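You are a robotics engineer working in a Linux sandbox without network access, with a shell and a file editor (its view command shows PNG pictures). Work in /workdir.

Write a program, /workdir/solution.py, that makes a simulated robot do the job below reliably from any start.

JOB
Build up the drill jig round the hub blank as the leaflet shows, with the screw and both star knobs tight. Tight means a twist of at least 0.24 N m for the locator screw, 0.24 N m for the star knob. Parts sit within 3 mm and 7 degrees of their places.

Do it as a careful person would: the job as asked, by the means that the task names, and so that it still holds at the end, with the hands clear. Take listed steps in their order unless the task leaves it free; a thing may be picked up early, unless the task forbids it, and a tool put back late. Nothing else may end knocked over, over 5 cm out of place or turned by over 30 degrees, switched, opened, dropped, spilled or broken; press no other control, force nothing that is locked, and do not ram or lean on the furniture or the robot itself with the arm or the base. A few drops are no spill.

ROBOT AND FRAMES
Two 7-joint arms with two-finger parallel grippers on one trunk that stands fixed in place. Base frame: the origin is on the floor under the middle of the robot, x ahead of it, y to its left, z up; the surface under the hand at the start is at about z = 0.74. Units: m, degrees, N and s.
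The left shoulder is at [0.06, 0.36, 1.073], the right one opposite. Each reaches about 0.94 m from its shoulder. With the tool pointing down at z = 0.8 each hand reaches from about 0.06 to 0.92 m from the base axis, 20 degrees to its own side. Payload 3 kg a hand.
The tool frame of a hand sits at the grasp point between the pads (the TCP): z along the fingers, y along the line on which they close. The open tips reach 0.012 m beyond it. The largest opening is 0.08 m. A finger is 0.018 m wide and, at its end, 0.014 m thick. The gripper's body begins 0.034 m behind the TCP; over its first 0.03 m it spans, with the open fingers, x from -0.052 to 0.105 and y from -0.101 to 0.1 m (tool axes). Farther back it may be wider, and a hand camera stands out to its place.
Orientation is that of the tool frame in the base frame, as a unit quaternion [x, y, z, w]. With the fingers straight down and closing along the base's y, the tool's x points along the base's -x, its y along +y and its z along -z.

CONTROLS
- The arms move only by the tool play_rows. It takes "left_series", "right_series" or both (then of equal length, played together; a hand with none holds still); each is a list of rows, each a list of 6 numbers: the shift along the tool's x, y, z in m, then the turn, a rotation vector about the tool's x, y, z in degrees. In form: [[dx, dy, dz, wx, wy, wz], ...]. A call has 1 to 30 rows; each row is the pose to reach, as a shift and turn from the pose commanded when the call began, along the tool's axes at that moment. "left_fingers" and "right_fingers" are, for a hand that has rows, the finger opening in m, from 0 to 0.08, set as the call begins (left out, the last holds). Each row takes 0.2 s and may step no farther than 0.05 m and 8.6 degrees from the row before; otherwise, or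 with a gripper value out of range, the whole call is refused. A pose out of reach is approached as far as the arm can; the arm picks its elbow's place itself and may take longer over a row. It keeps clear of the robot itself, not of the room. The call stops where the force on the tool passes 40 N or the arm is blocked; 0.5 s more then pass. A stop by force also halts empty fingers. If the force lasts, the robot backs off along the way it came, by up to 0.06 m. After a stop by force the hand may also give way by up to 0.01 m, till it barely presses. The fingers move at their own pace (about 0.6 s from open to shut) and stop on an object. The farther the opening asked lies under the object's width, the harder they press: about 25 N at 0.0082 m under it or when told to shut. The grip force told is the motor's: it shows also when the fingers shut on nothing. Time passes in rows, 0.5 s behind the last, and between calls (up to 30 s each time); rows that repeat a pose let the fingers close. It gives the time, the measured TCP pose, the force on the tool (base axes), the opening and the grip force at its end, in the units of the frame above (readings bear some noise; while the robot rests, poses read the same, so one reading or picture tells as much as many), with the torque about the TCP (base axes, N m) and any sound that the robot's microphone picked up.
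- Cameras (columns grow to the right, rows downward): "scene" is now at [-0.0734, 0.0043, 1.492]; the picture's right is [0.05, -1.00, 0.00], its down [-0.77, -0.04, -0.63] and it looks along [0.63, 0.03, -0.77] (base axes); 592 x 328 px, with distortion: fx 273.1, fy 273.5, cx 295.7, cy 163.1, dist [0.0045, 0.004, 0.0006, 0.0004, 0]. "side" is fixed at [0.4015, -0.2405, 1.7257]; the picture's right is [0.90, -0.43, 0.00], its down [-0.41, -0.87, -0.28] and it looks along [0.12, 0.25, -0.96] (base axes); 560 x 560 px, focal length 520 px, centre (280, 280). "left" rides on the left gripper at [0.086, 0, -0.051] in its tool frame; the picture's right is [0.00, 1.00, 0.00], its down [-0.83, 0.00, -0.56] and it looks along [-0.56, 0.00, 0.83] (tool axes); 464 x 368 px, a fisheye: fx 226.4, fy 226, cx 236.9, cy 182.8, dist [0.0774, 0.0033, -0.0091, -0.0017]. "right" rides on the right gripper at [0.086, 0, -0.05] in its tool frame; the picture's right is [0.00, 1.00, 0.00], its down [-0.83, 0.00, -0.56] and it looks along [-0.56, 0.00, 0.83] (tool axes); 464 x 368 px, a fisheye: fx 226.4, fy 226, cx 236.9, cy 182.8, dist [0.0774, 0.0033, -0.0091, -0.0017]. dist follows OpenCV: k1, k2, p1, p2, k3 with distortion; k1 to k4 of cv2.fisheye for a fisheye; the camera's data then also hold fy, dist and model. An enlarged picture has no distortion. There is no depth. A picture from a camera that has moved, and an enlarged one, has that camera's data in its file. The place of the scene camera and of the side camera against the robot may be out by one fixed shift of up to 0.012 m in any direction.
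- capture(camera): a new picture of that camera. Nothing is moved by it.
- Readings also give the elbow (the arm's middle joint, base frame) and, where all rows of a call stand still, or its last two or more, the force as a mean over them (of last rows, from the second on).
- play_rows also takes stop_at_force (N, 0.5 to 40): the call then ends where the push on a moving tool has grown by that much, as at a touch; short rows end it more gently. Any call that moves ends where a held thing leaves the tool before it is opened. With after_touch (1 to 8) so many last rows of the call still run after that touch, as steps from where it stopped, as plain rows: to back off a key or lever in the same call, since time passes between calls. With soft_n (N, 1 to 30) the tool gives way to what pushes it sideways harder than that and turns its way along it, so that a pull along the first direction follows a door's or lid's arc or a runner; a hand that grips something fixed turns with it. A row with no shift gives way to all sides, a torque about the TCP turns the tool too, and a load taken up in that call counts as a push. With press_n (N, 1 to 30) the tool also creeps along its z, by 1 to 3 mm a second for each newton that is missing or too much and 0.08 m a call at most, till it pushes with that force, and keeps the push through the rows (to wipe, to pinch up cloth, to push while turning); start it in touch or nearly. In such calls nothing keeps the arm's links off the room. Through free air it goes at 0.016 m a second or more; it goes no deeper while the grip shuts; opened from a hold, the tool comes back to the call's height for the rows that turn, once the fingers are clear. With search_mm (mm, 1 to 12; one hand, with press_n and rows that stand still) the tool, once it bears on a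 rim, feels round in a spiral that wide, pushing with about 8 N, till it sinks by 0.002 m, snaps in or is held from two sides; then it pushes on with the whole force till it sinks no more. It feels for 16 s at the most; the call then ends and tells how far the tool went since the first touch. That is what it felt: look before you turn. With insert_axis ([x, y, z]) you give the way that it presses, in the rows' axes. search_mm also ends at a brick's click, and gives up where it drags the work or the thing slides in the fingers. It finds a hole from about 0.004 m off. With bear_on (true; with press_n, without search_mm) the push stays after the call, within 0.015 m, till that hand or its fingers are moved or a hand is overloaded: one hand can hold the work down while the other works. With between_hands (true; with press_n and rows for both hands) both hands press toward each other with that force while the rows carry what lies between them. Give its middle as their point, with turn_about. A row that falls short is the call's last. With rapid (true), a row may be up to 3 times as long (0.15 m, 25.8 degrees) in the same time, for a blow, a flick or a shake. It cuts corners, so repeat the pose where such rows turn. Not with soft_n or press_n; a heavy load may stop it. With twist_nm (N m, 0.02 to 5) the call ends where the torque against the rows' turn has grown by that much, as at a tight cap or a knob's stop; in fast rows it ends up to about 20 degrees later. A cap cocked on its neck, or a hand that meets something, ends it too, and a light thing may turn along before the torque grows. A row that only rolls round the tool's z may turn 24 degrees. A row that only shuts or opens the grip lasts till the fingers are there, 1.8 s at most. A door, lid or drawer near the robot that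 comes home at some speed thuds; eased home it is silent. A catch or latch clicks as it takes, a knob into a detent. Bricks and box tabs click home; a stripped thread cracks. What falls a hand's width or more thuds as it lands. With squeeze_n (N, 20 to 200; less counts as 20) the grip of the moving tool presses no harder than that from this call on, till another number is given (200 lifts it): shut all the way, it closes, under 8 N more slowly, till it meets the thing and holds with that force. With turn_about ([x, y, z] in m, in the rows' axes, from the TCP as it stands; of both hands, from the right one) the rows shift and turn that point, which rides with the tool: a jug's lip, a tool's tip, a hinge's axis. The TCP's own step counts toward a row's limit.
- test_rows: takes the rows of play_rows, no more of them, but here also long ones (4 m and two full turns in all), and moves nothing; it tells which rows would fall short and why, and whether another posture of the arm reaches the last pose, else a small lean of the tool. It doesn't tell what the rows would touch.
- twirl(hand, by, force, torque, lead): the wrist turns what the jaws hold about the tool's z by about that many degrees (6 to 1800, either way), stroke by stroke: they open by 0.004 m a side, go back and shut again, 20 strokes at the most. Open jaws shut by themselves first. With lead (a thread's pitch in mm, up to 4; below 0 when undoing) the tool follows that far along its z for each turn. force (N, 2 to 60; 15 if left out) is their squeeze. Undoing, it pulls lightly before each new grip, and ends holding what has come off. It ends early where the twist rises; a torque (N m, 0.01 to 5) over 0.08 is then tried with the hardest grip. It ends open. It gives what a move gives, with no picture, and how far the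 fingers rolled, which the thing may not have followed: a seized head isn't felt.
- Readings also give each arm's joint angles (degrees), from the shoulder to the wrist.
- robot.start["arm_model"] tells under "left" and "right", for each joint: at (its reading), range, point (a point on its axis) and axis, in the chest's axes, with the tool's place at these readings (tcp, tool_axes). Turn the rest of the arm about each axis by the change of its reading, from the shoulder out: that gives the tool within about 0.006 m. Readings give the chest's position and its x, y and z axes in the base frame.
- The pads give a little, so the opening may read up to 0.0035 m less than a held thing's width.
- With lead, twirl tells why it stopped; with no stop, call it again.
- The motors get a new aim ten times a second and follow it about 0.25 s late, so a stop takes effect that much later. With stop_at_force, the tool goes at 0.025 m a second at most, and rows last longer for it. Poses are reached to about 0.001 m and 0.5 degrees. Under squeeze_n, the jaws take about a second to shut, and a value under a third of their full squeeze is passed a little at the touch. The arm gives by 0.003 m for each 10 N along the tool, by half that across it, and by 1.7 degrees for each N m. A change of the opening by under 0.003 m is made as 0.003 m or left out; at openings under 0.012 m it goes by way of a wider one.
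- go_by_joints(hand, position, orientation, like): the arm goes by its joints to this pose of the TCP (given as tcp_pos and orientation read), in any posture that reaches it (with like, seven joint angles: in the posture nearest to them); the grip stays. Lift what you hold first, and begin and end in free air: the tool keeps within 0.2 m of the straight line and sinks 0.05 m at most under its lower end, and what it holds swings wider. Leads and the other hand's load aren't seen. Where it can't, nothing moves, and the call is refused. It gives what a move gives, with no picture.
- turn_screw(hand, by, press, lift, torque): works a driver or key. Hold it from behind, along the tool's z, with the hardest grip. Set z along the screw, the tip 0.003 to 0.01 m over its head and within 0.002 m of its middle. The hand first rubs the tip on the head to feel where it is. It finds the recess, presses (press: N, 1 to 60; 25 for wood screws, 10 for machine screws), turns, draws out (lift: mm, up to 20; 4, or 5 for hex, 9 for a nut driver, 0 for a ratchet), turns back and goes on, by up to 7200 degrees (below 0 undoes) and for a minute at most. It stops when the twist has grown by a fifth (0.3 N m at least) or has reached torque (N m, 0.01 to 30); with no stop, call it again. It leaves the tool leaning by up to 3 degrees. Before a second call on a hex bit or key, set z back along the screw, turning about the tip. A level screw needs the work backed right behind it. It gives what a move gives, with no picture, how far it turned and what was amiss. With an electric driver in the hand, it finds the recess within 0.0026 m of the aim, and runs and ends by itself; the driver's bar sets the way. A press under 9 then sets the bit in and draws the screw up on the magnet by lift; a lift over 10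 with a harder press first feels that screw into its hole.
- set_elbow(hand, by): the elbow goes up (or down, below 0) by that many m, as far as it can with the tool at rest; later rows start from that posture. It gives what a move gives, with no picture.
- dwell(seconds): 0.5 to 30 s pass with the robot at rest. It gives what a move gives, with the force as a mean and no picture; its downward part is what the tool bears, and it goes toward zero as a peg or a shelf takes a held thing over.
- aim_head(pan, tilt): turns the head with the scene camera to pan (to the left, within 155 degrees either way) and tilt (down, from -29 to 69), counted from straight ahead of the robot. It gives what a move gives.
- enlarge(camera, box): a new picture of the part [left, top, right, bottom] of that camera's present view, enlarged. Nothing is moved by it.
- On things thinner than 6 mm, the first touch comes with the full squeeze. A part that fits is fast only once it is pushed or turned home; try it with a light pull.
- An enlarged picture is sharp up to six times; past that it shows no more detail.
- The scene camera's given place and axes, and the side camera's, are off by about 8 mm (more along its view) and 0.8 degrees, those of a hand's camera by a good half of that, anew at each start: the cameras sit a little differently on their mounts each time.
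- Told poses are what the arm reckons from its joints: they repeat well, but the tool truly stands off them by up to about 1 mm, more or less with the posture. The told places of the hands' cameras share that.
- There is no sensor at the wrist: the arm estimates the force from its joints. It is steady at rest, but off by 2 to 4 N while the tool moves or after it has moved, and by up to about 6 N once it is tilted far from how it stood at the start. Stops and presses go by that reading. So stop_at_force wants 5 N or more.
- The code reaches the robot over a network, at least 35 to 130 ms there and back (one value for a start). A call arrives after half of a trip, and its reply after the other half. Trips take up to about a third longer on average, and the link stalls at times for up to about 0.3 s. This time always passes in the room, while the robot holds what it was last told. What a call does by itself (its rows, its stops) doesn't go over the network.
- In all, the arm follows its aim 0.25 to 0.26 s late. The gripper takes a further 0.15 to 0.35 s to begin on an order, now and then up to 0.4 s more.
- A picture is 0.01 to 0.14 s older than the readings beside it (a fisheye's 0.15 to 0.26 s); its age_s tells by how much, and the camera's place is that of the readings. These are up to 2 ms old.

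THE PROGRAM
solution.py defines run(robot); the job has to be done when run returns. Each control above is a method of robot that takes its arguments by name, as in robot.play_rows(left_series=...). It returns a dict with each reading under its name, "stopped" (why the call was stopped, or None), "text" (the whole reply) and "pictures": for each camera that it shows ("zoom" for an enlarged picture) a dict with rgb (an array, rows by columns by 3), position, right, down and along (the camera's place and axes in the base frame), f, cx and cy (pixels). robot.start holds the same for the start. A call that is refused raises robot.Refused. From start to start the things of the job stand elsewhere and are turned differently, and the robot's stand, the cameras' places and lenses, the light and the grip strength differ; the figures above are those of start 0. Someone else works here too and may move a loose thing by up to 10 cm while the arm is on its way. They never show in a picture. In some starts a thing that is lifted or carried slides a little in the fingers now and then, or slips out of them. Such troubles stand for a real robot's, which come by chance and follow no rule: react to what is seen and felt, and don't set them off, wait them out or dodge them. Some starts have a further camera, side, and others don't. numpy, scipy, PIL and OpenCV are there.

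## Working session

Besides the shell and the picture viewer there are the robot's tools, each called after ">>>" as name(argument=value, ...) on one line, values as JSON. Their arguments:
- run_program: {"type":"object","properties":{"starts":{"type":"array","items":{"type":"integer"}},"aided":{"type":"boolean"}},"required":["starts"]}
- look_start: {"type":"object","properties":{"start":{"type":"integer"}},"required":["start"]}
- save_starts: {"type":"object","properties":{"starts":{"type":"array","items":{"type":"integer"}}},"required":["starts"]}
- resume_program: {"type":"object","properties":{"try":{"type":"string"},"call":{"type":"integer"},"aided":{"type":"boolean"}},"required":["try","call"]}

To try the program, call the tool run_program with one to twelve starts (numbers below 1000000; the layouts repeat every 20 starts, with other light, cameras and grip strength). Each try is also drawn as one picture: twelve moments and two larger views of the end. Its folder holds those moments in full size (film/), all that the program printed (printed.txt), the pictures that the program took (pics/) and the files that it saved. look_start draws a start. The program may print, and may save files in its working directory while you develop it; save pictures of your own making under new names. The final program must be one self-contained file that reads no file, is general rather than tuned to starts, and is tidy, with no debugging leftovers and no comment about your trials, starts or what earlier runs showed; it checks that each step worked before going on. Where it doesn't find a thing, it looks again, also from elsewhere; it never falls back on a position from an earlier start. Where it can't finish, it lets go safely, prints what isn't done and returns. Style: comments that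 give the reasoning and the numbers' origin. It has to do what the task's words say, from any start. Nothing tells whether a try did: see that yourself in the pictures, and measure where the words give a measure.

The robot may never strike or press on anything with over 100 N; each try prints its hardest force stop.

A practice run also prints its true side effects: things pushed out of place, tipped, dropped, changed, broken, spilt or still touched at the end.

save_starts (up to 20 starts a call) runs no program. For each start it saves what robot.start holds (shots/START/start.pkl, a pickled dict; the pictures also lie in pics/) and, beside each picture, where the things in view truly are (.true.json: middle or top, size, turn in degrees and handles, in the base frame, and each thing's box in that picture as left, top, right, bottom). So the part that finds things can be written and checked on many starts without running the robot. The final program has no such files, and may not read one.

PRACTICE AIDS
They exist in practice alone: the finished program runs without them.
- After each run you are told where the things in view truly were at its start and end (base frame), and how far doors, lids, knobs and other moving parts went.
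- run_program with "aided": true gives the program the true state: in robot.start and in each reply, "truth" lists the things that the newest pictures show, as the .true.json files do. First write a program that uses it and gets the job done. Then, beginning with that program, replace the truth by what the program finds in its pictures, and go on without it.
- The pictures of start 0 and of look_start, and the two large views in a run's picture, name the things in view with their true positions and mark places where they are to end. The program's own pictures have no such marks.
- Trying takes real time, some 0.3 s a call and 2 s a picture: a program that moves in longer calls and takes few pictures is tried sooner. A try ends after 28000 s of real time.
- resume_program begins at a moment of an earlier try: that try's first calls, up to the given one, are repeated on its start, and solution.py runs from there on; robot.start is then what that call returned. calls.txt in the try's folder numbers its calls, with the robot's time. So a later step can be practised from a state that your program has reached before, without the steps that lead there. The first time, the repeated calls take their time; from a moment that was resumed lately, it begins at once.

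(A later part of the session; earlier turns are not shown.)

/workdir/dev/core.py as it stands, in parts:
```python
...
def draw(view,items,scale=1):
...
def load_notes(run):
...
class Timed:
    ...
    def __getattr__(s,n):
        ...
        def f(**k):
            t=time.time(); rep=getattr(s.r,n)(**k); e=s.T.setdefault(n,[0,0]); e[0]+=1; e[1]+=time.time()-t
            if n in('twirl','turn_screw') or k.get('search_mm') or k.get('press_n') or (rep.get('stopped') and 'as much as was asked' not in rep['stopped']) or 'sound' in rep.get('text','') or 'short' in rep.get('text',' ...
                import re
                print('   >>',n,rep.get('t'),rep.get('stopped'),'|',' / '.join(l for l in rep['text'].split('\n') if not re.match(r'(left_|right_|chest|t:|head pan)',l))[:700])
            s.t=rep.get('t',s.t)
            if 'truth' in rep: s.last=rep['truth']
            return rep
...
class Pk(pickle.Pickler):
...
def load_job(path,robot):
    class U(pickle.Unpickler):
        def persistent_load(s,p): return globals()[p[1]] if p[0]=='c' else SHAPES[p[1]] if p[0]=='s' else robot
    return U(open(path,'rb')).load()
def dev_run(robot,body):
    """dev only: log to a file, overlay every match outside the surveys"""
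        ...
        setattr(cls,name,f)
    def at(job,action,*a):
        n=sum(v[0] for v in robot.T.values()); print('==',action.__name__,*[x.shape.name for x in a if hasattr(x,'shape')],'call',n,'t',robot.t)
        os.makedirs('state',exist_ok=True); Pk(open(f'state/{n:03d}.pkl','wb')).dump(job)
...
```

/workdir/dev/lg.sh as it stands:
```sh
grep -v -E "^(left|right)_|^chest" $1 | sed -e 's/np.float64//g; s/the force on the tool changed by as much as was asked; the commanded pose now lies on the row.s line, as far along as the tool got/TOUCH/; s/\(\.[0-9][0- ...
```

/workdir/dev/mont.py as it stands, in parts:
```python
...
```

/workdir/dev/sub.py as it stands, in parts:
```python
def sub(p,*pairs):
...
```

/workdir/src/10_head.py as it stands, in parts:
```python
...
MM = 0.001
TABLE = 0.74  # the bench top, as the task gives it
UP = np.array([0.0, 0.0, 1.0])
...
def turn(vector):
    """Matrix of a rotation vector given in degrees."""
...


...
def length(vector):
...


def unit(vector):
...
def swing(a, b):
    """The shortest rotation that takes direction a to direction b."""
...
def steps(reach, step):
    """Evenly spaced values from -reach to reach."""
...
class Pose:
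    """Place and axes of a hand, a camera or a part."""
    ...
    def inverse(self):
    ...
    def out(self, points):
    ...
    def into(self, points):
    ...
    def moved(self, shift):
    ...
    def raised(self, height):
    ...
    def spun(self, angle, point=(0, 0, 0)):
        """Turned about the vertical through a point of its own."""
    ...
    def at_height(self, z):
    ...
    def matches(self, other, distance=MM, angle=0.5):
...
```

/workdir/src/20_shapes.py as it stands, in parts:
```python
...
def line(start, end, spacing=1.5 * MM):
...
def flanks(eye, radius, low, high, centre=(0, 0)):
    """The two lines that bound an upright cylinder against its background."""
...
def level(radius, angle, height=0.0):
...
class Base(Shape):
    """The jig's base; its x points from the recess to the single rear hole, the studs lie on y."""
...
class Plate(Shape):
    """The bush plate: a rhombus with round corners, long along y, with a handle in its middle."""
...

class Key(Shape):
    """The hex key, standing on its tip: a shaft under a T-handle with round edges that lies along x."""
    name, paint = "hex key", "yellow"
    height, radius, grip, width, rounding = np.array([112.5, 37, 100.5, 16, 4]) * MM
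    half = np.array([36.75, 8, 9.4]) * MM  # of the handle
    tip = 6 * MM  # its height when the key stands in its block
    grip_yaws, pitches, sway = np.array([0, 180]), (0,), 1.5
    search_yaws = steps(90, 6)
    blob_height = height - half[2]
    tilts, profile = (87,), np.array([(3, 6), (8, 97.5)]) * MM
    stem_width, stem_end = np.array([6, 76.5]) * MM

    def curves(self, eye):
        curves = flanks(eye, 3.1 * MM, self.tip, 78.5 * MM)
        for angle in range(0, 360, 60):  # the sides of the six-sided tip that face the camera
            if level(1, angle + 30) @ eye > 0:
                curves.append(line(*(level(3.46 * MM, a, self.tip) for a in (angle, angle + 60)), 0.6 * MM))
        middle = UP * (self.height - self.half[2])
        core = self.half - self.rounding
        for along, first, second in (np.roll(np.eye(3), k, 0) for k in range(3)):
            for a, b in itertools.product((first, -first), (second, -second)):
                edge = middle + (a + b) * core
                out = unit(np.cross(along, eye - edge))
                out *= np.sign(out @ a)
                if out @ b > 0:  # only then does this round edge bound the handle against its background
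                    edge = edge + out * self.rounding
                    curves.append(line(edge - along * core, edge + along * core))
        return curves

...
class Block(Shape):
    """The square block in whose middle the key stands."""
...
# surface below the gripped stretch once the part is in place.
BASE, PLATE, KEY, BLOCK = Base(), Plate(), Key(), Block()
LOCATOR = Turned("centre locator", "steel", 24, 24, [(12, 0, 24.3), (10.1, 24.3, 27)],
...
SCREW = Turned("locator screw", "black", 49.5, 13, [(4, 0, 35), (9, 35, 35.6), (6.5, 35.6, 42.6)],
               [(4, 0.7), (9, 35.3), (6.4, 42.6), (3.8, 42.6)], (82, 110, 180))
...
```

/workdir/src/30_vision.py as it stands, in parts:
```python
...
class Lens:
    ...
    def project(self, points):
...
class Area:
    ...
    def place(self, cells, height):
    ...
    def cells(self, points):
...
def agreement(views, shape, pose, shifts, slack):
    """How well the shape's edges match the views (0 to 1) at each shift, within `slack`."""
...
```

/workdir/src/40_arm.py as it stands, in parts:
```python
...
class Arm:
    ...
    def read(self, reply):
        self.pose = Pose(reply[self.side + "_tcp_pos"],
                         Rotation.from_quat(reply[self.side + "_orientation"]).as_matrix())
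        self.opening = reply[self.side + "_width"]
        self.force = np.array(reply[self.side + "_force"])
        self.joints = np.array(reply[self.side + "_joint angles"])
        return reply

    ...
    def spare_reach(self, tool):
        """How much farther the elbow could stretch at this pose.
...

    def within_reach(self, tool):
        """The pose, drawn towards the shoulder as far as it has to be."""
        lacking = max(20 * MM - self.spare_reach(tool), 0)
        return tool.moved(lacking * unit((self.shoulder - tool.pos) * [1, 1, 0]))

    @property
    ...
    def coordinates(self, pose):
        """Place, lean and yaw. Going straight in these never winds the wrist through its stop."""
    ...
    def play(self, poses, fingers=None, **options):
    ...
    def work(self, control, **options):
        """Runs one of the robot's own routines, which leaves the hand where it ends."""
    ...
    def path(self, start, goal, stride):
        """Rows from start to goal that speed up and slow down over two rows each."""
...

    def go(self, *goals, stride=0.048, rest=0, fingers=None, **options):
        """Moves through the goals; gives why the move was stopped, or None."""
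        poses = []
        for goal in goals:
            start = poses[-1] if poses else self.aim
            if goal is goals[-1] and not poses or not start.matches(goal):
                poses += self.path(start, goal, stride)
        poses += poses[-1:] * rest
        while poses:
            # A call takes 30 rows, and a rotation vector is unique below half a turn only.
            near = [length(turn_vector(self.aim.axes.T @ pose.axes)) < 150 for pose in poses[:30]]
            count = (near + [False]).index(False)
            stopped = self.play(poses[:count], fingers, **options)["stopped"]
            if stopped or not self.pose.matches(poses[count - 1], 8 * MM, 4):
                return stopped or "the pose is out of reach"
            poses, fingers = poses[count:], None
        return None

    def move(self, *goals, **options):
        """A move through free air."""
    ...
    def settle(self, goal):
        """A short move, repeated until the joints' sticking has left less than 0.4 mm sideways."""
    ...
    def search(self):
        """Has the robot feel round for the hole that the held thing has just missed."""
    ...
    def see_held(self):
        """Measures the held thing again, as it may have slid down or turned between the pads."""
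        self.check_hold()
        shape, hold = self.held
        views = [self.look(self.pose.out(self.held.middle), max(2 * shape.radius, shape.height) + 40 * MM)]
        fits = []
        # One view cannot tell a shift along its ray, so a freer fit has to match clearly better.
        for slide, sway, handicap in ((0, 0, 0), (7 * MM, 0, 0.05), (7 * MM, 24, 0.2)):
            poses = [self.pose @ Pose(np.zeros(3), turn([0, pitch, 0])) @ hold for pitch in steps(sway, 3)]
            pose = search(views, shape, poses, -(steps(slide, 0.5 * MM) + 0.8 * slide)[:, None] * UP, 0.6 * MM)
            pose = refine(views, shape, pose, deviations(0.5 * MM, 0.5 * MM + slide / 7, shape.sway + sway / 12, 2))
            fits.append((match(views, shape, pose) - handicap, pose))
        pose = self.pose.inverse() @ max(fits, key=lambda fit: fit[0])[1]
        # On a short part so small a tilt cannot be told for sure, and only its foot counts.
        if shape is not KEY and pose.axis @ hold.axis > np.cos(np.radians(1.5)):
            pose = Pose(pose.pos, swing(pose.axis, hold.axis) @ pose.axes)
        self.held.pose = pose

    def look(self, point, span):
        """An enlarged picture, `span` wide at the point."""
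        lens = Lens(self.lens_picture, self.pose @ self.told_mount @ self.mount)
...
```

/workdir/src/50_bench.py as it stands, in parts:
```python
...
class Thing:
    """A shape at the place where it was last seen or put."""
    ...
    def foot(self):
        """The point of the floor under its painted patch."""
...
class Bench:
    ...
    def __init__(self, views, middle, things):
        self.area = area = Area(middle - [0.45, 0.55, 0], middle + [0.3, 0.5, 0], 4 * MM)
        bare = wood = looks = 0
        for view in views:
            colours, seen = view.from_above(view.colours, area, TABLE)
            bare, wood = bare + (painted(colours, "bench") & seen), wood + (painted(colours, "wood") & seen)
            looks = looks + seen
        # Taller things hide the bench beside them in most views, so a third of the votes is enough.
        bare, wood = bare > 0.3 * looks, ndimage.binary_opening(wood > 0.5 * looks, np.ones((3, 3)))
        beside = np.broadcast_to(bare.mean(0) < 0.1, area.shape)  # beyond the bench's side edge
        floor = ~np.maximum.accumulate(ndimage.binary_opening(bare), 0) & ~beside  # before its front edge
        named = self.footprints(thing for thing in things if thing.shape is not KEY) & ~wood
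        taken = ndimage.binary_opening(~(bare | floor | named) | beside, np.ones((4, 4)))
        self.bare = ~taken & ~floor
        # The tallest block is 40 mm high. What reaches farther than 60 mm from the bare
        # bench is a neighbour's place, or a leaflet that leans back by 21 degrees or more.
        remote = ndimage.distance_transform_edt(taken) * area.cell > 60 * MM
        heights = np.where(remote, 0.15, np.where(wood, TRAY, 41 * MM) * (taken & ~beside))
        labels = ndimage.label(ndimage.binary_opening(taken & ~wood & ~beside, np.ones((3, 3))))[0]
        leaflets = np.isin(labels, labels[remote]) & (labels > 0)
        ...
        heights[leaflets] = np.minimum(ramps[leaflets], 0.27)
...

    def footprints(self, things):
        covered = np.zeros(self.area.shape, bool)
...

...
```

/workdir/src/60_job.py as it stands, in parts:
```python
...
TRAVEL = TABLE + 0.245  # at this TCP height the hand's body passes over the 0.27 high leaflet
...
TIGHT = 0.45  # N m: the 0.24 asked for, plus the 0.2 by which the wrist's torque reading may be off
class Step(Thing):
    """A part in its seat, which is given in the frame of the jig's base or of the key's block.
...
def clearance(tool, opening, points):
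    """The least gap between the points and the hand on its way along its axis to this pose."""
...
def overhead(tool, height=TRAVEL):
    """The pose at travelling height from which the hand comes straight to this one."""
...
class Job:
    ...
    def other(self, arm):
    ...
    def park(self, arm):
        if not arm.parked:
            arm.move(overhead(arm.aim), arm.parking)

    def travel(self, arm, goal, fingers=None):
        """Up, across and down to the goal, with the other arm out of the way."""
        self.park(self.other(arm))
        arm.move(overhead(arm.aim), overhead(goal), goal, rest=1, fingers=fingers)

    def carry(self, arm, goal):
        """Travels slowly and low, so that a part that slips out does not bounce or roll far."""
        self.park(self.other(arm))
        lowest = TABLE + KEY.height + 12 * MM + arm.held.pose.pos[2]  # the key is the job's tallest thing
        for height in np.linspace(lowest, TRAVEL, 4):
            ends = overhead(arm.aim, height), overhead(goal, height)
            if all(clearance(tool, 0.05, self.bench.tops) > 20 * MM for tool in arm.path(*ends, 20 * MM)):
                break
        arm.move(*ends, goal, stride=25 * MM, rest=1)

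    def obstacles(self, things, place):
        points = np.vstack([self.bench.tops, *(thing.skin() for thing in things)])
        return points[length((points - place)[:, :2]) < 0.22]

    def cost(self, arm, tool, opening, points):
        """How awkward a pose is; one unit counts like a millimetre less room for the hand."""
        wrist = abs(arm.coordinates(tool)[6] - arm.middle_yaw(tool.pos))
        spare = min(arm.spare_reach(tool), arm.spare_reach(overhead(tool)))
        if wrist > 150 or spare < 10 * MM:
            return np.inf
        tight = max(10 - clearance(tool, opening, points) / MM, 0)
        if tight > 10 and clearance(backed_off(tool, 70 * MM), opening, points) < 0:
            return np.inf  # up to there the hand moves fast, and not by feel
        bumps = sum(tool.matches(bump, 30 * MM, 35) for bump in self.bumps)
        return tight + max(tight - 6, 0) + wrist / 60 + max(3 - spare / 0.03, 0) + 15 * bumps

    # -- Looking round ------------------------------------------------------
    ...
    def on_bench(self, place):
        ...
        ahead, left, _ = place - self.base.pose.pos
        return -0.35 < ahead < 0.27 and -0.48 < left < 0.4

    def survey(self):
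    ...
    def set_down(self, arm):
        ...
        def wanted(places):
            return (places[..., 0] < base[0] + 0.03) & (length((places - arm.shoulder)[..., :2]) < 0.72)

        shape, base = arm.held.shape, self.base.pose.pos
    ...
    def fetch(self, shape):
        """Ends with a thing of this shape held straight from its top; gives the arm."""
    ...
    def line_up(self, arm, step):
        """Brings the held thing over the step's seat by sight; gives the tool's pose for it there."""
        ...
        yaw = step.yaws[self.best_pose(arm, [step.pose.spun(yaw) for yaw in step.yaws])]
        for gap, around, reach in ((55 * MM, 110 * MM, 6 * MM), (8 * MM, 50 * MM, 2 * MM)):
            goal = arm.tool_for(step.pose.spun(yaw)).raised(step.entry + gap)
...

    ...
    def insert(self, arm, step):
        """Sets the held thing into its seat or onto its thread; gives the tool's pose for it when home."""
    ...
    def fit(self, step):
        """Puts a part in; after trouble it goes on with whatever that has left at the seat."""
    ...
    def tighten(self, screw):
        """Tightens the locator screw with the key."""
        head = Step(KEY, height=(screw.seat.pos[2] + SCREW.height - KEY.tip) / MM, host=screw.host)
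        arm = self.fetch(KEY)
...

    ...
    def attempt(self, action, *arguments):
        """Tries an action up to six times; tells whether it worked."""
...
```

View /tmp/m.png

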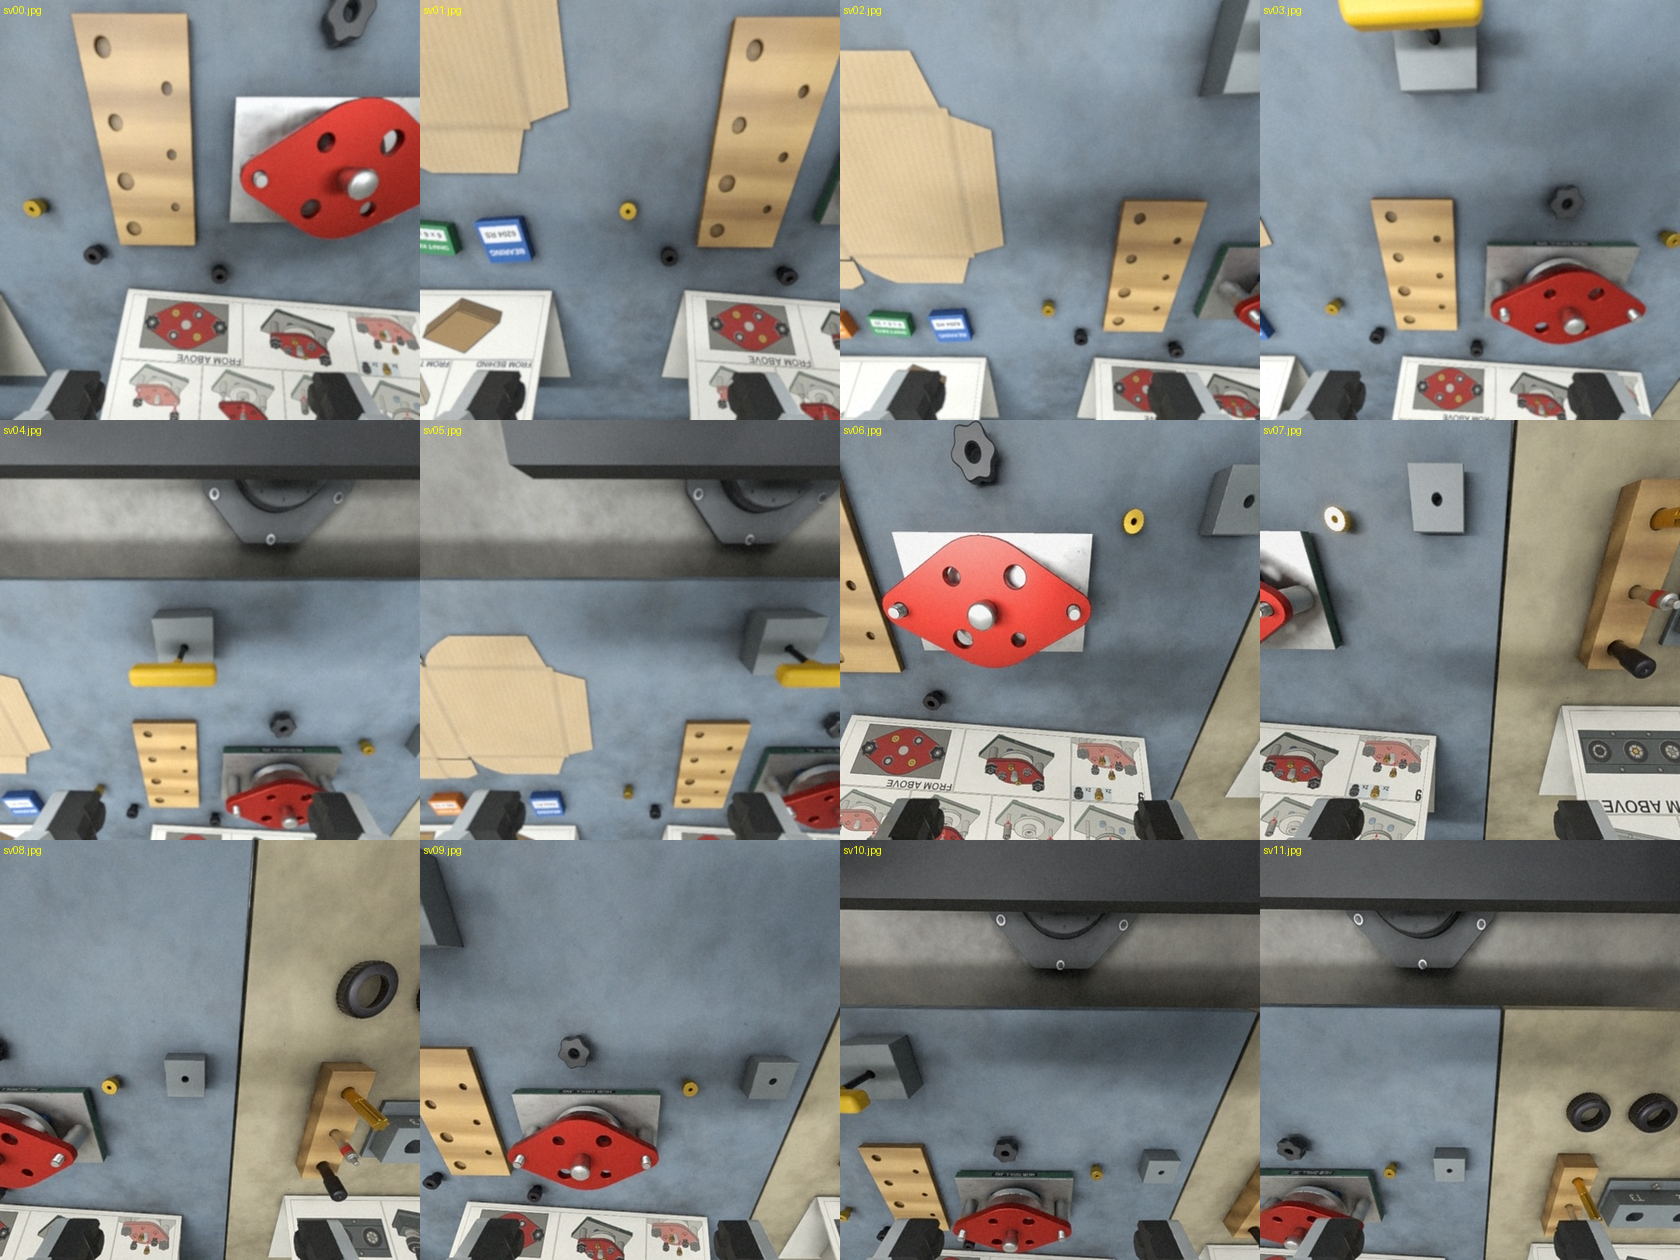

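```bash
cd /workdir && cat dev/sub.py && cat > /tmp/t.py <<'E'
exec(open('/workdir/dev/core.py').read())
class Tip(Shape):
    name='tip'
    def curves(self, eye):
        curves = flanks(eye, 3.1 * MM, KEY.tip, KEY.tip+9*MM)
        for angle in range(0, 360, 60):
            if level(1, angle + 30) @ eye > 0:
                curves.append(line(*(level(3.46 * MM, a, KEY.tip) for a in (angle, angle + 60)), 0.6 * MM))
        return curves
TIP=Tip()
ims=[]
for run in ('016_start406','016_start412','016_start416','016_start404'):
    N=[v for v in load_notes(run) if v.tag=='see_held' and v.things[0].shape is KEY]
    for k,v in enumerate(N[::3]):
        if k%2: continue
        pose=v.things[0].pose
        pitches=steps(8,0.25)
        poses=[v.tool@Pose(np.zeros(3),turn([0,p,0]))@v.tool.inverse()@pose for p in pitches]
        side=steps(1.5*MM,0.5*MM)[:,None]*v.tool.axes[:,1]
        sc=np.array([agreement([v],TIP,q,side,0.4*MM) for q in poses])
        b,s=np.unravel_index(sc.argmax(),sc.shape); far=abs(pitches-pitches[b])>1.2
        print(run,v.n,'pitch',pitches[b],'side',(s-3)*0.5,'score %.2f next %.2f'%(sc.max(),sc[far].max()),'tip',v.tool.into(poses[b].out(UP*KEY.tip))/MM,'grip',v.tool.into(pose.out(UP*KEY.grip))/MM)
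        if k in(0,4):
            im=draw(v,[(TIP,poses[b].moved(side[s]))],2); c=(v.project(poses[b].out(UP*KEY.tip))*2).astype(int)
            cv2.imwrite(f'/tmp/tip{len(ims):02d}.jpg',im[max(c[1]-120,0):c[1]+120,c[0]-120:c[0]+120,::-1]); ims.append(1)
E
rm -f /tmp/tip*.jpg; python3 /tmp/t.py; python3 dev/mont.py 4 300 /tmp/tip*.jpg
```

```text
def sub(p,*pairs):
    s=open(p).read()
    for a,b in pairs:
        assert s.count(a)==1,(p,a,s.count(a))
        s=s.replace(a,b)
    open(p,'w').write(s)
016_start406 51 pitch 2.5 side -0.5 score 0.82 next 0.61 tip [ 2.9921  0.1638 93.9671] grip [-0.1697 -0.0544 -0.4869]
016_start406 59 pitch 2.75 side -0.5 score 0.83 next 0.65 tip [ 3.0718  0.7087 93.9396] grip [-0.3134  0.0085 -0.5119]
016_start406 67 pitch 3.0 side -0.5 score 0.83 next 0.59 tip [ 3.1053  0.7729 94.1636] grip [-0.416   0.1553 -0.2903]
016_start406 75 pitch 3.25 side -0.5 score 0.82 next 0.55 tip [ 3.4572  1.1599 94.3812] grip [-0.5221  0.2957 -0.0606]
016_start406 83 pitch 3.75 side -0.5 score 0.83 next 0.60 tip [ 4.7756 -0.0982 94.3885] grip [-0.7643  0.1183  0.0012]
016_start406 91 pitch 3.75 side -0.5 score 0.84 next 0.61 tip [ 4.9303  0.5699 94.4492] grip [-0.9462  0.169   0.0708]
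016_start406 99 pitch 3.75 side 0.0 score 0.82 next 0.52 tip [ 5.3795  1.0147 94.6183] grip [-0.9334  0.5317  0.2688]
016_start412 62 pitch 0.25 side 0.0 score 0.83 next 0.53 tip [ 0.7626 -0.3912 94.5447] grip [-0.4281  0.1583  0.0519]
016_start412 70 pitch 0.25 side 0.0 score 0.84 next 0.55 tip [ 2.2677 -0.1682 94.3185] grip [-0.2371  0.0085 -0.1491]
016_start412 78 pitch 0.25 side 0.0 score 0.84 next 0.55 tip [ 3.0783 -0.2251 93.9699] grip [-0.1811  0.0874 -0.4741]
016_start412 86 pitch 0.25 side 0.0 score 0.84 next 0.54 tip [ 3.3079 -0.3305 93.6492] grip [-0.1478  0.4204 -0.7851]
016_start412 94 pitch 0.25 side -0.5 score 0.83 next 0.54 tip [ 3.0997 -0.5332 93.4509] grip [-0.2393  0.2643 -0.9876]
016_start412 102 pitch 0.25 side 0.5 score 0.83 next 0.55 tip [ 2.8209 -0.206  93.2955] grip [-0.6973  0.1648 -1.1412]
016_start412 110 pitch 0.25 side 0.0 score 0.83 next 0.56 tip [ 3.3907 -0.4409 93.5327] grip [-0.7353 -0.0982 -0.8796]
016_start416 60 pitch 0.5 side -0.5 score 0.82 next 0.58 tip [ 0.9216  0.7202 94.5893] grip [-0.3864 -0.2468  0.0999]
016_start416 68 pitch 0.5 side -0.5 score 0.82 next 0.62 tip [ 1.0008  1.278  94.4219] grip [-0.5318 -0.2456 -0.058 ]
016_start416 76 pitch 0.5 side -0.5 score 0.82 next 0.65 tip [ 2.1721  0.6067 94.3083] grip [-0.5256 -0.519  -0.151 ]
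016_start416 84 pitch 0.5 side -0.5 score 0.82 next 0.61 tip [ 2.9915  0.5347 94.0763] grip [-0.7274 -0.5963 -0.35  ]
016_start416 92 pitch 0.5 side -0.5 score 0.83 next 0.64 tip [ 3.3394 -0.1874 94.1384] grip [-0.8533 -0.4865 -0.2754]
016_start416 100 pitch 0.5 side -0.5 score 0.83 next 0.66 tip [ 3.0323 -0.2544 93.9889] grip [-1.026  -0.2921 -0.4327]
016_start416 108 pitch 0.5 side -0.5 score 0.82 next 0.62 tip [ 2.7291 -0.4362 94.1893] grip [-1.1064 -0.576  -0.2424]
016_start404 51 pitch 0.5 side 0.5 score 0.79 next 0.60 tip [ 2.5178 -0.4743 93.631 ] grip [-0.1562  0.136  -0.8304]
016_start404 59 pitch 0.0 side 0.5 score 0.80 next 0.55 tip [ 3.0698  0.0431 92.8624] grip [-0.3302  0.2654 -1.5762]
```

View /tmp/m.png

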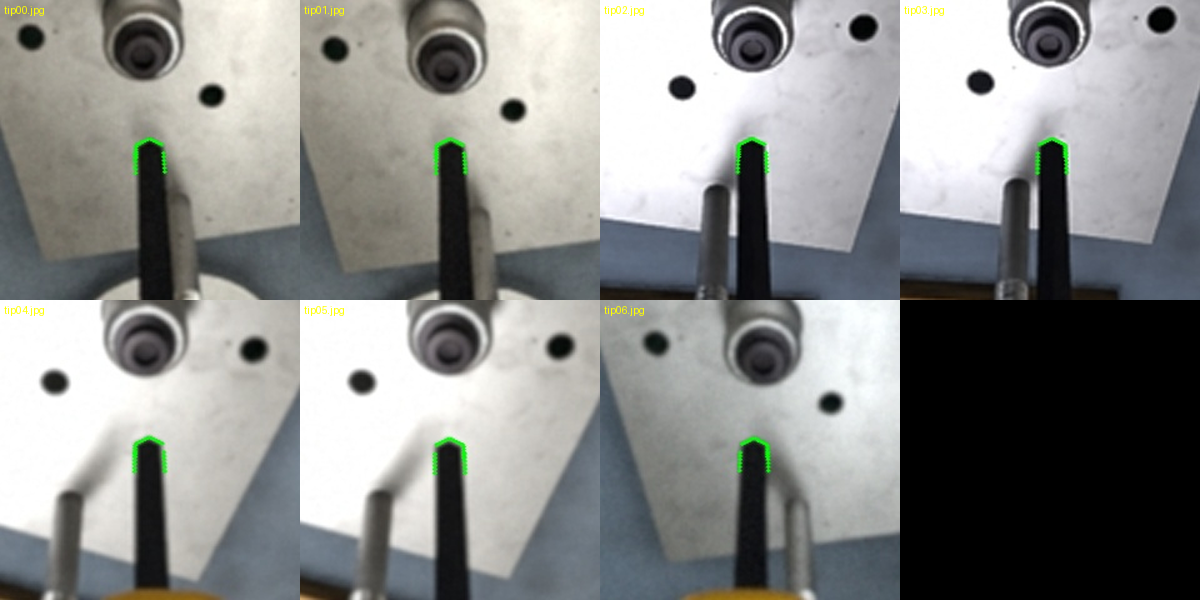

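```bash
cd /workdir && cp -r src /tmp/src_016 && cat > /tmp/e.py <<'E'
import sys; sys.path.insert(0,'/workdir/dev')
from sub import sub
sub('src/20_shapes.py',
('''class Key(Shape):
''','''class Tip(Shape):
    """The six-sided end of the key's shaft, where it is when the key stands in its block."""
    name = "key's tip"
    low, high = np.array([6, 15]) * MM

    def curves(self, eye):
        ends = [line(*(level(3.46 * MM, a, self.low) for a in (angle, angle + 60)), 0.6 * MM)
                for angle in range(0, 360, 60) if level(1, angle + 30) @ eye > 0]
        return ends + flanks(eye, 3.1 * MM, self.low, self.high)


class Key(Shape):
'''),
('''    tip = 6 * MM  # its height when the key stands in its block
''',''),
('''        curves = flanks(eye, 3.1 * MM, self.tip, 78.5 * MM)
        for angle in range(0, 360, 60):  # the sides of the six-sided tip that face the camera
            if level(1, angle + 30) @ eye > 0:
                curves.append(line(*(level(3.46 * MM, a, self.tip) for a in (angle, angle + 60)), 0.6 * MM))
''','''        curves = TIP.curves(eye) + flanks(eye, 3.1 * MM, TIP.high, 78.5 * MM)
'''),
('BASE, PLATE, KEY, BLOCK = Base(), Plate(), Key(), Block()','BASE, PLATE, TIP, KEY, BLOCK = Base(), Plate(), Tip(), Key(), Block()'))
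sub('src/40_arm.py',
('''        self.force = np.array(reply[self.side + "_force"])
        self.joints = np.array(reply[self.side + "_joint angles"])
''','''        self.elbow = np.array(reply[self.side + "_elbow"])
'''),
('''    def within_reach(self, tool):
        """The pose, drawn towards the shoulder as far as it has to be."""
        lacking = max(20 * MM - self.spare_reach(tool), 0)
        return tool.moved(lacking * unit((self.shoulder - tool.pos) * [1, 1, 0]))
''','''    def cramped(self, places):
        """How much too near the shoulder a place is: within 0.3 the elbow is fully bent and has to swing out."""
        return np.maximum(0.3 - length((places - self.shoulder)[..., :2]), 0)

    def within_reach(self, tool):
        """The pose, drawn towards the shoulder or away from it as far as it has to be."""
        lacking = max(20 * MM - self.spare_reach(tool), 0) - self.cramped(tool.pos)
        return tool.moved(lacking * unit((self.shoulder - tool.pos) * [1, 1, 0]))

    def lift_elbow(self):
        """Left to itself the elbow drifts sideways, until the arm meets the robot's head."""
        outwards = unit((self.pose.out([0, 0, -0.21]) - self.shoulder) * [1, 1, 0])
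        if abs(np.cross(outwards, self.elbow - self.shoulder)[2]) > 0.1 and not self.cramped(self.pose.pos):
            self.read(self.robot.set_elbow(hand=self.side, by=0.3))
'''),
('''    def go(self, *goals, stride=0.048, rest=0, fingers=None, **options):
        """Moves through the goals; gives why the move was stopped, or None."""
        poses = []
        for goal in goals:
            start = poses[-1] if poses else self.aim
            if goal is goals[-1] and not poses or not start.matches(goal):
                poses += self.path(start, goal, stride)
        poses += poses[-1:] * rest
''','''    def go(self, *goals, stride=0.048, rest=0, fingers=None, **options):
        """Moves through the goals, each a pose or a list of rows; gives why it was stopped, or None."""
        poses = []
        for goal in goals:
            start = poses[-1] if poses else self.aim
            if isinstance(goal, list):
                poses += goal
            elif goal is goals[-1] and not poses or not start.matches(goal):
                poses += self.path(start, goal, stride)
        poses += poses[-1:] * rest
'''),
('''        pose = self.pose.inverse() @ max(fits, key=lambda fit: fit[0])[1]
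        # On a short part so small a tilt cannot be told for sure, and only its foot counts.
        if shape is not KEY and pose.axis @ hold.axis > np.cos(np.radians(1.5)):
            pose = Pose(pose.pos, swing(pose.axis, hold.axis) @ pose.axes)
''','''        pose = self.pose.inverse() @ max(fits, key=lambda fit: fit[0])[1]
        if shape is KEY:  # it keeps the lean that it had in its block, which only its tip shows well
            poses = [self.pose @ Pose(np.zeros(3), turn([0, pitch, 0])) @ pose for pitch in steps(6, 0.25)]
            across = steps(1.5 * MM, 0.25 * MM)[:, None] * self.pose.axes[:, 1]
            pose = self.pose.inverse() @ search(views, TIP, poses, across, 0.4 * MM)
        elif pose.axis @ hold.axis > np.cos(np.radians(1.5)):  # too small a tilt to be told on a short part
            pose = Pose(pose.pos, swing(pose.axis, hold.axis) @ pose.axes)
'''))
sub('src/50_bench.py',
('''        self.bare = ~taken & ~floor
''','''        self.own, self.bare = ~beside & ~floor, ~taken & ~floor
'''),
('''    def footprints(self, things):''','''    def bears(self, place):
        return self.own[self.area.cells(place[None])].any()

    def footprints(self, things):'''))
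sub('src/60_job.py',
('''            arm.move(overhead(arm.aim), arm.parking)
''','''            arm.move(overhead(arm.aim), arm.parking)
            arm.lift_elbow()
'''),
('''        arm.move(overhead(arm.aim), overhead(goal), goal, rest=1, fingers=fingers)

    def carry(self, arm, goal):
        """Travels slowly and low, so that a part that slips out does not bounce or roll far."""
        self.park(self.other(arm))
        lowest = TABLE + KEY.height + 12 * MM + arm.held.pose.pos[2]  # the key is the job's tallest thing
        for height in np.linspace(lowest, TRAVEL, 4):
            ends = overhead(arm.aim, height), overhead(goal, height)
            if all(clearance(tool, 0.05, self.bench.tops) > 20 * MM for tool in arm.path(*ends, 20 * MM)):
                break
        arm.move(*ends, goal, stride=25 * MM, rest=1)
''','''        arm.move(overhead(arm.aim), overhead(goal), goal, rest=1, fingers=fingers)
        arm.lift_elbow()

    def passing_height(self, arm, tool):
        """The least height at which the hand and its load pass everything at this place by 12 mm."""
        load = Thing(arm.held.shape, tool @ arm.held.pose)
        points = self.obstacles(self.done + self.loose, tool.pos)
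        span = max(load.shape.radius, load.shape.height / 2 * load.pose.lying) + 16 * MM
        below = points[length((points - load.middle)[:, :2]) < span, 2].max(initial=TABLE + 5 * MM)
        tool = tool.raised(below + 12 * MM - load.foot[2])
        while tool.pos[2] < TRAVEL and clearance(tool, arm.opening, points) < 12 * MM:
            tool = tool.raised(8 * MM)
        return tool.pos[2]

    def carry(self, arm, goal):
        """Travels slowly and as low as things allow: what slips out from high up may bounce off the bench."""
        self.park(self.other(arm))
        start = overhead(arm.aim, self.passing_height(arm, arm.aim))
        tools = [start, *arm.path(start, goal, 20 * MM)]
        heights = np.array([self.passing_height(arm, tool) for tool in tools])
        heights[-1] = max(heights[-1], goal.pos[2])
        rows = np.arange(len(tools))
        heights = (heights - 25 * MM * abs(rows[:, None] - rows)).max(1)  # it climbs 25 mm a row at most
        tools = [tool.at_height(height) for tool, height in zip(tools, heights)]
        arm.move(tools[0], tools[1:], goal, stride=20 * MM, rest=1)
        arm.lift_elbow()
'''),
('''        return tight + max(tight - 6, 0) + wrist / 60 + max(3 - spare / 0.03, 0) + 15 * bumps
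''','''        reach = max(3 - spare / 0.03, 0) + arm.cramped(tool.pos) / 0.015
        return tight + max(tight - 6, 0) + wrist / 60 + reach + 15 * bumps
'''),
('''        return -0.35 < ahead < 0.27 and -0.48 < left < 0.4
''','''        return -0.35 < ahead < 0.27 and -0.48 < left < 0.4 and (self.bench is None or self.bench.bears(place))
'''),
('''            return (places[..., 0] < base[0] + 0.03) & (length((places - arm.shoulder)[..., :2]) < 0.72)
''','''            distance = length((places - arm.shoulder)[..., :2])
            return (places[..., 0] < base[0] + 0.03) & (distance < 0.72) & (arm.cramped(places) == 0)
'''),
('((55 * MM, 110 * MM, 6 * MM), (8 * MM, 50 * MM, 2 * MM))','((32 * MM, 110 * MM, 6 * MM), (14 * MM, 50 * MM, 2 * MM))'),
('SCREW.height - KEY.tip','SCREW.height - TIP.low'))
sub('dev/core.py',
("    def at(job,action,*a):","    r0=Arm.read\n    def rd(a,rep):\n        a.force=np.array(rep[a.side+'_force']); a.joints=np.array(rep[a.side+'_joint angles']).round(); return r0(a,rep)\n    Arm.read=rd\n    def at(job,action,*a):"),
("'call',n,'t',robot.t)","'call',n,'t',robot.t,*[x.joints for x in job.arms])"),
("if n in('twirl','turn_screw')","if n in('twirl','turn_screw','set_elbow')"),
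("    return U(open(path,'rb')).load()","    job=U(open(path,'rb')).load()\n    if job.bench and not hasattr(job.bench,'own'): job.bench.own=np.ones(job.bench.area.shape,bool)\n    if robot:\n        for a in job.arms: a.read(robot.start)\n    return job"))
E
python3 /tmp/e.py && cat > dev/x3.py <<'E'
def body(robot):
    job=load_job('/workdir/runs/016_start412/state/116.pkl',robot)
    screw=job.steps[2]
    def tr():
        return [(t['name'][:3],t['centre'],t['yaw']) for t in robot.capture(camera='left')['truth'] if t['name'] in('locator screw','jig base')]
    def show(tag,r): print(tag,'tq',r['left_wrist_torque'],'F',r['left_force'],'w',r['left_width'],r['left_finger_force'],'yaw',round(arm.coordinates(arm.pose)[6],1),'dz',round((arm.pose.pos-goal.pos)[2]/MM,1),r['stopped'])
    print(tr())
    R=job.arms[1]; print(R.joints,R.elbow); R.lift_elbow(); print(R.joints,R.elbow,R.pose.pos)
    arm=job.fetch(KEY)
    head = Step(KEY, height=(screw.seat.pos[2] + SCREW.height - TIP.low) / MM, host=screw.host)
    goal=job.line_up(arm,head); arm.settle(goal.raised(4*MM))
    show('before',arm.play([arm.aim]*3))
    r=arm.work(robot.turn_screw, by=1080, press=10, lift=5, torque=TIGHT); print(r['text']); show('after',r); print(tr())
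    for k in range(14):
        r=arm.play([arm.aim.spun(-2)]*3); show(f'+{k}',r)
        if k%2: print(tr())
        if r['left_wrist_torque'][2]>0.8: break
    for k in range(5):
        show(f'-{k}',arm.play([arm.aim.spun(2)]*3))
    print(tr())
    arm.move(arm.aim.raised(15 * MM), stride=4 * MM)
    job.attempt(job.return_key)
    job.attempt(job.fit,job.steps[3]) if job.done.__len__()==3 else None
def run(robot): dev_run(robot,body)
E
sh dev/mk.sh dev/x3.py
```

```text
(no output)
```

>>> resume_program(try="016_start412", call=116, aided=true)

```text
start 412: the program ran to its end; ended at 610 s after 141 calls; force stops 0; side effects: none; picture: runs/017_start412/film.png
truly, at the start (base frame, m): jig base middle [0.685, -0.04, 0.783], turned -90.0 degrees; centre locator middle [0.615, 0.094, 0.753], turned -1.0 degrees; rest button middle [0.724, -0.245, 0.755], turned -141.0 degrees; rest button middle [0.776, -0.191, 0.749], turned -78.0 degrees; rest button middle [0.76, -0.37, 0.749], turned 115.0 degrees; hub blank middle [0.725, 0.157, 0.754], turned 35.0 degrees; bush plate middle [0.505, 0.137, 0.759], turned -85.0 degrees; spacer sleeve middle [0.569, -0.14, 0.761], turned 26.0 degrees; spacer sleeve middle [0.711, -0.363, 0.761], turned -135.0 degrees; large drill bush middle [0.778, -0.323, 0.751], turned -129.0 degrees; large drill bush middle [0.514, -0.334, 0.751], turned -130.0 degrees; small drill bush middle [0.787, -0.06, 0.751], turned -127.0 degrees; small drill bush middle [0.514, -0.134, 0.751], turned 27.0 degrees; locator screw middle [0.453, -0.081, 0.761], turned 50.0 degrees; star knob middle [0.573, -0.018, 0.751], turned -118.0 degrees; star knob middle [0.459, 0.009, 0.751], turned -105.0 degrees
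truly, at the end (base frame, m): jig base middle [0.684, -0.04, 0.783], turned -95.0 degrees; centre locator middle [0.684, -0.039, 0.77], turned 3.0 degrees; rest button middle [0.779, -0.047, 0.749], turned 118.0 degrees; rest button middle [0.776, -0.191, 0.749], turned -78.0 degrees; rest button middle [0.719, -0.042, 0.76], turned 77.0 degrees; hub blank middle [0.725, 0.157, 0.754], turned 35.0 degrees; bush plate middle [0.505, 0.137, 0.759], turned -85.0 degrees; spacer sleeve middle [0.569, -0.14, 0.761], turned 26.0 degrees; spacer sleeve middle [0.711, -0.363, 0.761], turned -135.0 degrees; large drill bush middle [0.778, -0.323, 0.751], turned -129.0 degrees; large drill bush middle [0.514, -0.334, 0.751], turned -130.0 degrees; small drill bush middle [0.455, -0.389, 0.751], turned -97.0 degrees; small drill bush middle [0.514, -0.134, 0.751], turned 27.0 degrees; locator screw middle [0.684, -0.04, 0.77], turned 32.0 degrees; star knob middle [0.573, -0.018, 0.751], turned -118.0 degrees; star knob middle [0.459, 0.009, 0.751], turned -105.0 degrees
Setback: the rest button is not seen in its seat.
Setback: the rest button does not go into its place.
Setback: the rest button is not seen in its seat.
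```

```bash
cd /workdir; sh dev/lg.sh runs/017_start412/log.txt 260 | grep -v "^   \["
```

```text
[('jig', [0.684, -0.04, 0.783], -90.0), ('loc', [0.684, -0.04, 0.77], 65.0)]
[-53. -45.  26. 158.  20.  65. -42.] [-0.014  -0.2019  1.3493]
   >> set_elbow 346.1 None | right hand out of reach, approached as far as the arm can: row 1
[-35. -41.   9. 159.   7.  62. -31.] [-0.0529 -0.264   1.364 ] [ 0.3494 -0.4997  1.0499]
   pick left hex key at [ 0.4618 -0.1994  0.7957] tilt 0 hand [   0.   -0.    0. -101.] cost 0.0
   seized [-0.4988  0.     99.6784] 179.9 0.0156
   held [ 1.7314 -0.1022 99.9644] 178.7 0.0156
   held [ 0.7634 -0.9036 99.8306] 179.2 0.0156
before tq [-0.15, -0.23, -0.01] F [-2.1, -0.3, -0.1] w 0.0158 22.8 yaw -80.0 dz 4.4 None
   >> turn_screw 390.4 the grip bears no more twist | turned: 5.0 / stopped: the grip bears no more twist
t: 390.4
head pan, tilt: [-11.1, 49.7]
turned: 5.0
stopped: the grip bears no more twist
after tq [-0.22, -0.1, 0.04] F [-0.6, 1.4, 2.6] w 0.0158 21.8 yaw -108.6 dz -2.5 the grip bears no more twist
[('jig', [0.684, -0.04, 0.783], -90.0), ('loc', [0.684, -0.04, 0.77], 49.0)]
+0 tq [-0.17, -0.27, 0.27] F [-2.4, 0.5, -0.3] w 0.0158 22.4 yaw -110.2 dz -2.5 None
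+1 tq [-0.18, -0.3, 0.5] F [-5.8, 1.2, 0.3] w 0.0158 22.4 yaw -111.8 dz -2.6 None
[('jig', [0.684, -0.04, 0.783], -90.0), ('loc', [0.684, -0.04, 0.77], 48.0)]
+2 tq [-0.08, -0.14, 0.47] F [-4.5, -1.9, -0.6] w 0.0158 21.8 yaw -113.8 dz -2.6 None
+3 tq [0.04, -0.14, 0.51] F [-4.3, -2.3, 0.1] w 0.0159 22.2 yaw -115.5 dz -2.6 None
[('jig', [0.684, -0.04, 0.783], -90.0), ('loc', [0.684, -0.04, 0.77], 45.0)]
+4 tq [0.06, -0.2, 0.49] F [-2.9, -2.7, -0.1] w 0.0162 22.3 yaw -117.7 dz -2.6 None
+5 tq [0.17, -0.15, 0.52] F [-3.6, -2.1, -1.3] w 0.0163 22.4 yaw -119.7 dz -2.6 None
[('jig', [0.684, -0.04, 0.783], -90.0), ('loc', [0.684, -0.04, 0.77], 43.0)]
+6 tq [0.07, -0.23, 0.53] F [-5.5, -0.9, -0.6] w 0.0165 21.7 yaw -121.6 dz -2.6 None
+7 tq [0.07, -0.21, 0.5] F [-6.1, -1.3, -0.4] w 0.0169 21.3 yaw -123.6 dz -2.6 None
[('jig', [0.684, -0.04, 0.783], -90.0), ('loc', [0.684, -0.04, 0.77], 41.0)]
+8 tq [0.1, -0.12, 0.53] F [-6.5, 1.1, 1.0] w 0.0173 22.4 yaw -125.3 dz -2.6 None
+9 tq [0.03, -0.04, 0.53] F [-3.1, 0.1, -0.3] w 0.0177 21.4 yaw -127.6 dz -2.7 None
[('jig', [0.684, -0.04, 0.783], -90.0), ('loc', [0.684, -0.04, 0.77], 39.0)]
+10 tq [-0.19, -0.11, 0.53] F [-4.8, 0.6, 0.6] w 0.0181 21.8 yaw -129.7 dz -2.8 None
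+11 tq [0.15, -0.19, 0.6] F [-6.1, -2.6, 0.4] w 0.0186 22.0 yaw -131.4 dz -2.8 None
[('jig', [0.684, -0.04, 0.783], -90.0), ('loc', [0.684, -0.04, 0.77], 38.0)]
+12 tq [-0.03, -0.33, 0.54] F [-7.0, -1.8, 1.4] w 0.0192 22.1 yaw -133.7 dz -2.8 None
+13 tq [0.02, -0.18, 0.61] F [-5.6, -2.2, 1.5] w 0.0195 21.6 yaw -135.4 dz -2.8 None
[('jig', [0.684, -0.04, 0.783], -90.0), ('loc', [0.684, -0.04, 0.77], 36.0)]
-0 tq [-0.05, -0.05, 0.26] F [-4.0, -0.3, 1.3] w 0.0193 21.4 yaw -134.3 dz -2.8 None
-1 tq [0.03, -0.2, 0.25] F [-2.9, -0.5, 0.6] w 0.0184 22.5 yaw -132.1 dz -2.8 None
-2 tq [-0.05, -0.1, 0.24] F [-4.1, 1.4, 0.8] w 0.0178 21.6 yaw -130.3 dz -2.8 None
-3 tq [0.08, -0.11, 0.21] F [-2.0, 0.8, 0.5] w 0.0169 22.2 yaw -128.3 dz -2.8 None
-4 tq [0.02, -0.18, 0.23] F [-3.9, 0.2, 0.0] w 0.0165 22.2 yaw -126.5 dz -2.7 None
[('jig', [0.684, -0.04, 0.783], -90.0), ('loc', [0.684, -0.04, 0.77], 36.0)]
== return_key call 51 t 414.2 [ 16.  48.  23.  75. -18.  61. -86.] [-35. -41.   9. 159.   7.  62. -31.]
   held [  1.952    0.7911 100.0029] 178.4 0.0158
   held [ 1.853   0.3723 99.8863] 178.3 0.0158
   search from [ 0.4607 -0.1992  0.8766]
   >> play_rows 444.3 None | left joints allow a turn about the tool's z of: [190.0, -190.0] / the left tool went since the first touch: [0.0009, 0.0019, -0.0021]
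   down [ 1.0707  1.8132 -1.4204] [-2.9 -3.   7.7]
== fit rest button call 63 t 447.2 [ 34.  38.  22.  96. -16.  48. -37.] [-35. -41.   9. 159.   7.  62. -31.]
   pick right rest button at [ 0.7603 -0.3711  0.7491] tilt 0 hand [-0. -0.  0. 40.] cost 0.1
   seized [ 0.4386  0.     23.2085] 179.9 0.0169
   held [ 0.1327  0.449  23.0118] 179.9 0.0169
   held [ 0.1073 -0.102  23.0917] 179.9 0.0169
   search from [ 0.7235 -0.0388  0.7829]
   >> play_rows 487.8 stopped in row 2 (right hand): it sank and bears again, or is held from two sides; the commanded pose is now the measured one | right joints allow a turn about the tool's z of: [110.0, -260.0] / the right tool went since the first touch: 
   down [-2.1228 -3.6041 -1.3212] [1.1 0.6 0.9]
   seat None
Setback: the rest button is not seen in its seat.
   seat None
   pick right rest button at [ 0.7241 -0.2457  0.7529] tilt 0 hand [ 0. -0.  0. 40.] cost 0.2
   seized [ 0.0066  0.     23.0744] 179.7 0.0169
   held [ 0.1813 -0.0659 23.4171] 179.7 0.0169
   held [ 0.0469  0.0455 23.528 ] 179.7 0.0169
   search from [ 0.7243 -0.0405  0.7828]
   >> play_rows 549.8 None | right joints allow a turn about the tool's z of: [290.0, -80.0] / the right tool went since the first touch: [-0.0011, -0.0035, 0.0]
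   search from [ 0.7234 -0.044   0.7827]
   >> play_rows 566.6 None | right joints allow a turn about the tool's z of: [290.0, -80.0] / the right tool went since the first touch: [0.0001, -0.0027, 0.0]
   down [-1.699  -5.8287  7.5754] [1.  2.3 8.9]
Setback: the rest button does not go into its place.
   held [ 0.0422  0.0196 30.3987] 179.7 0.0169
   held [-12.3897  -0.6705  27.2335] 156.1 0.0169
   search from [ 0.724  -0.0377  0.7963]
   >> play_rows 597.0 stopped in row 2 (right hand): it sank and bears again, or is held from two sides; the commanded pose is now the measured one | right joints allow a turn about the tool's z of: [290.0, -100.0] / the right tool went since the first touch: 
   down [14.3059 -2.6907 -7.0023] [3.1 1.6 1.2]
   seat None
Setback: the rest button is not seen in its seat.
   seat [-0.7652 -1.3115 -0.3244]
   seat [-0.774  -1.2502 -0.2317]
real 503.7630 {'capture': [10, 13.8736], 'set_elbow': [1, 1.2857], 'play_rows': [95, 396.3772], 'enlarge': [34, 51.9149], 'turn_screw': [1, 33.3376]}
```

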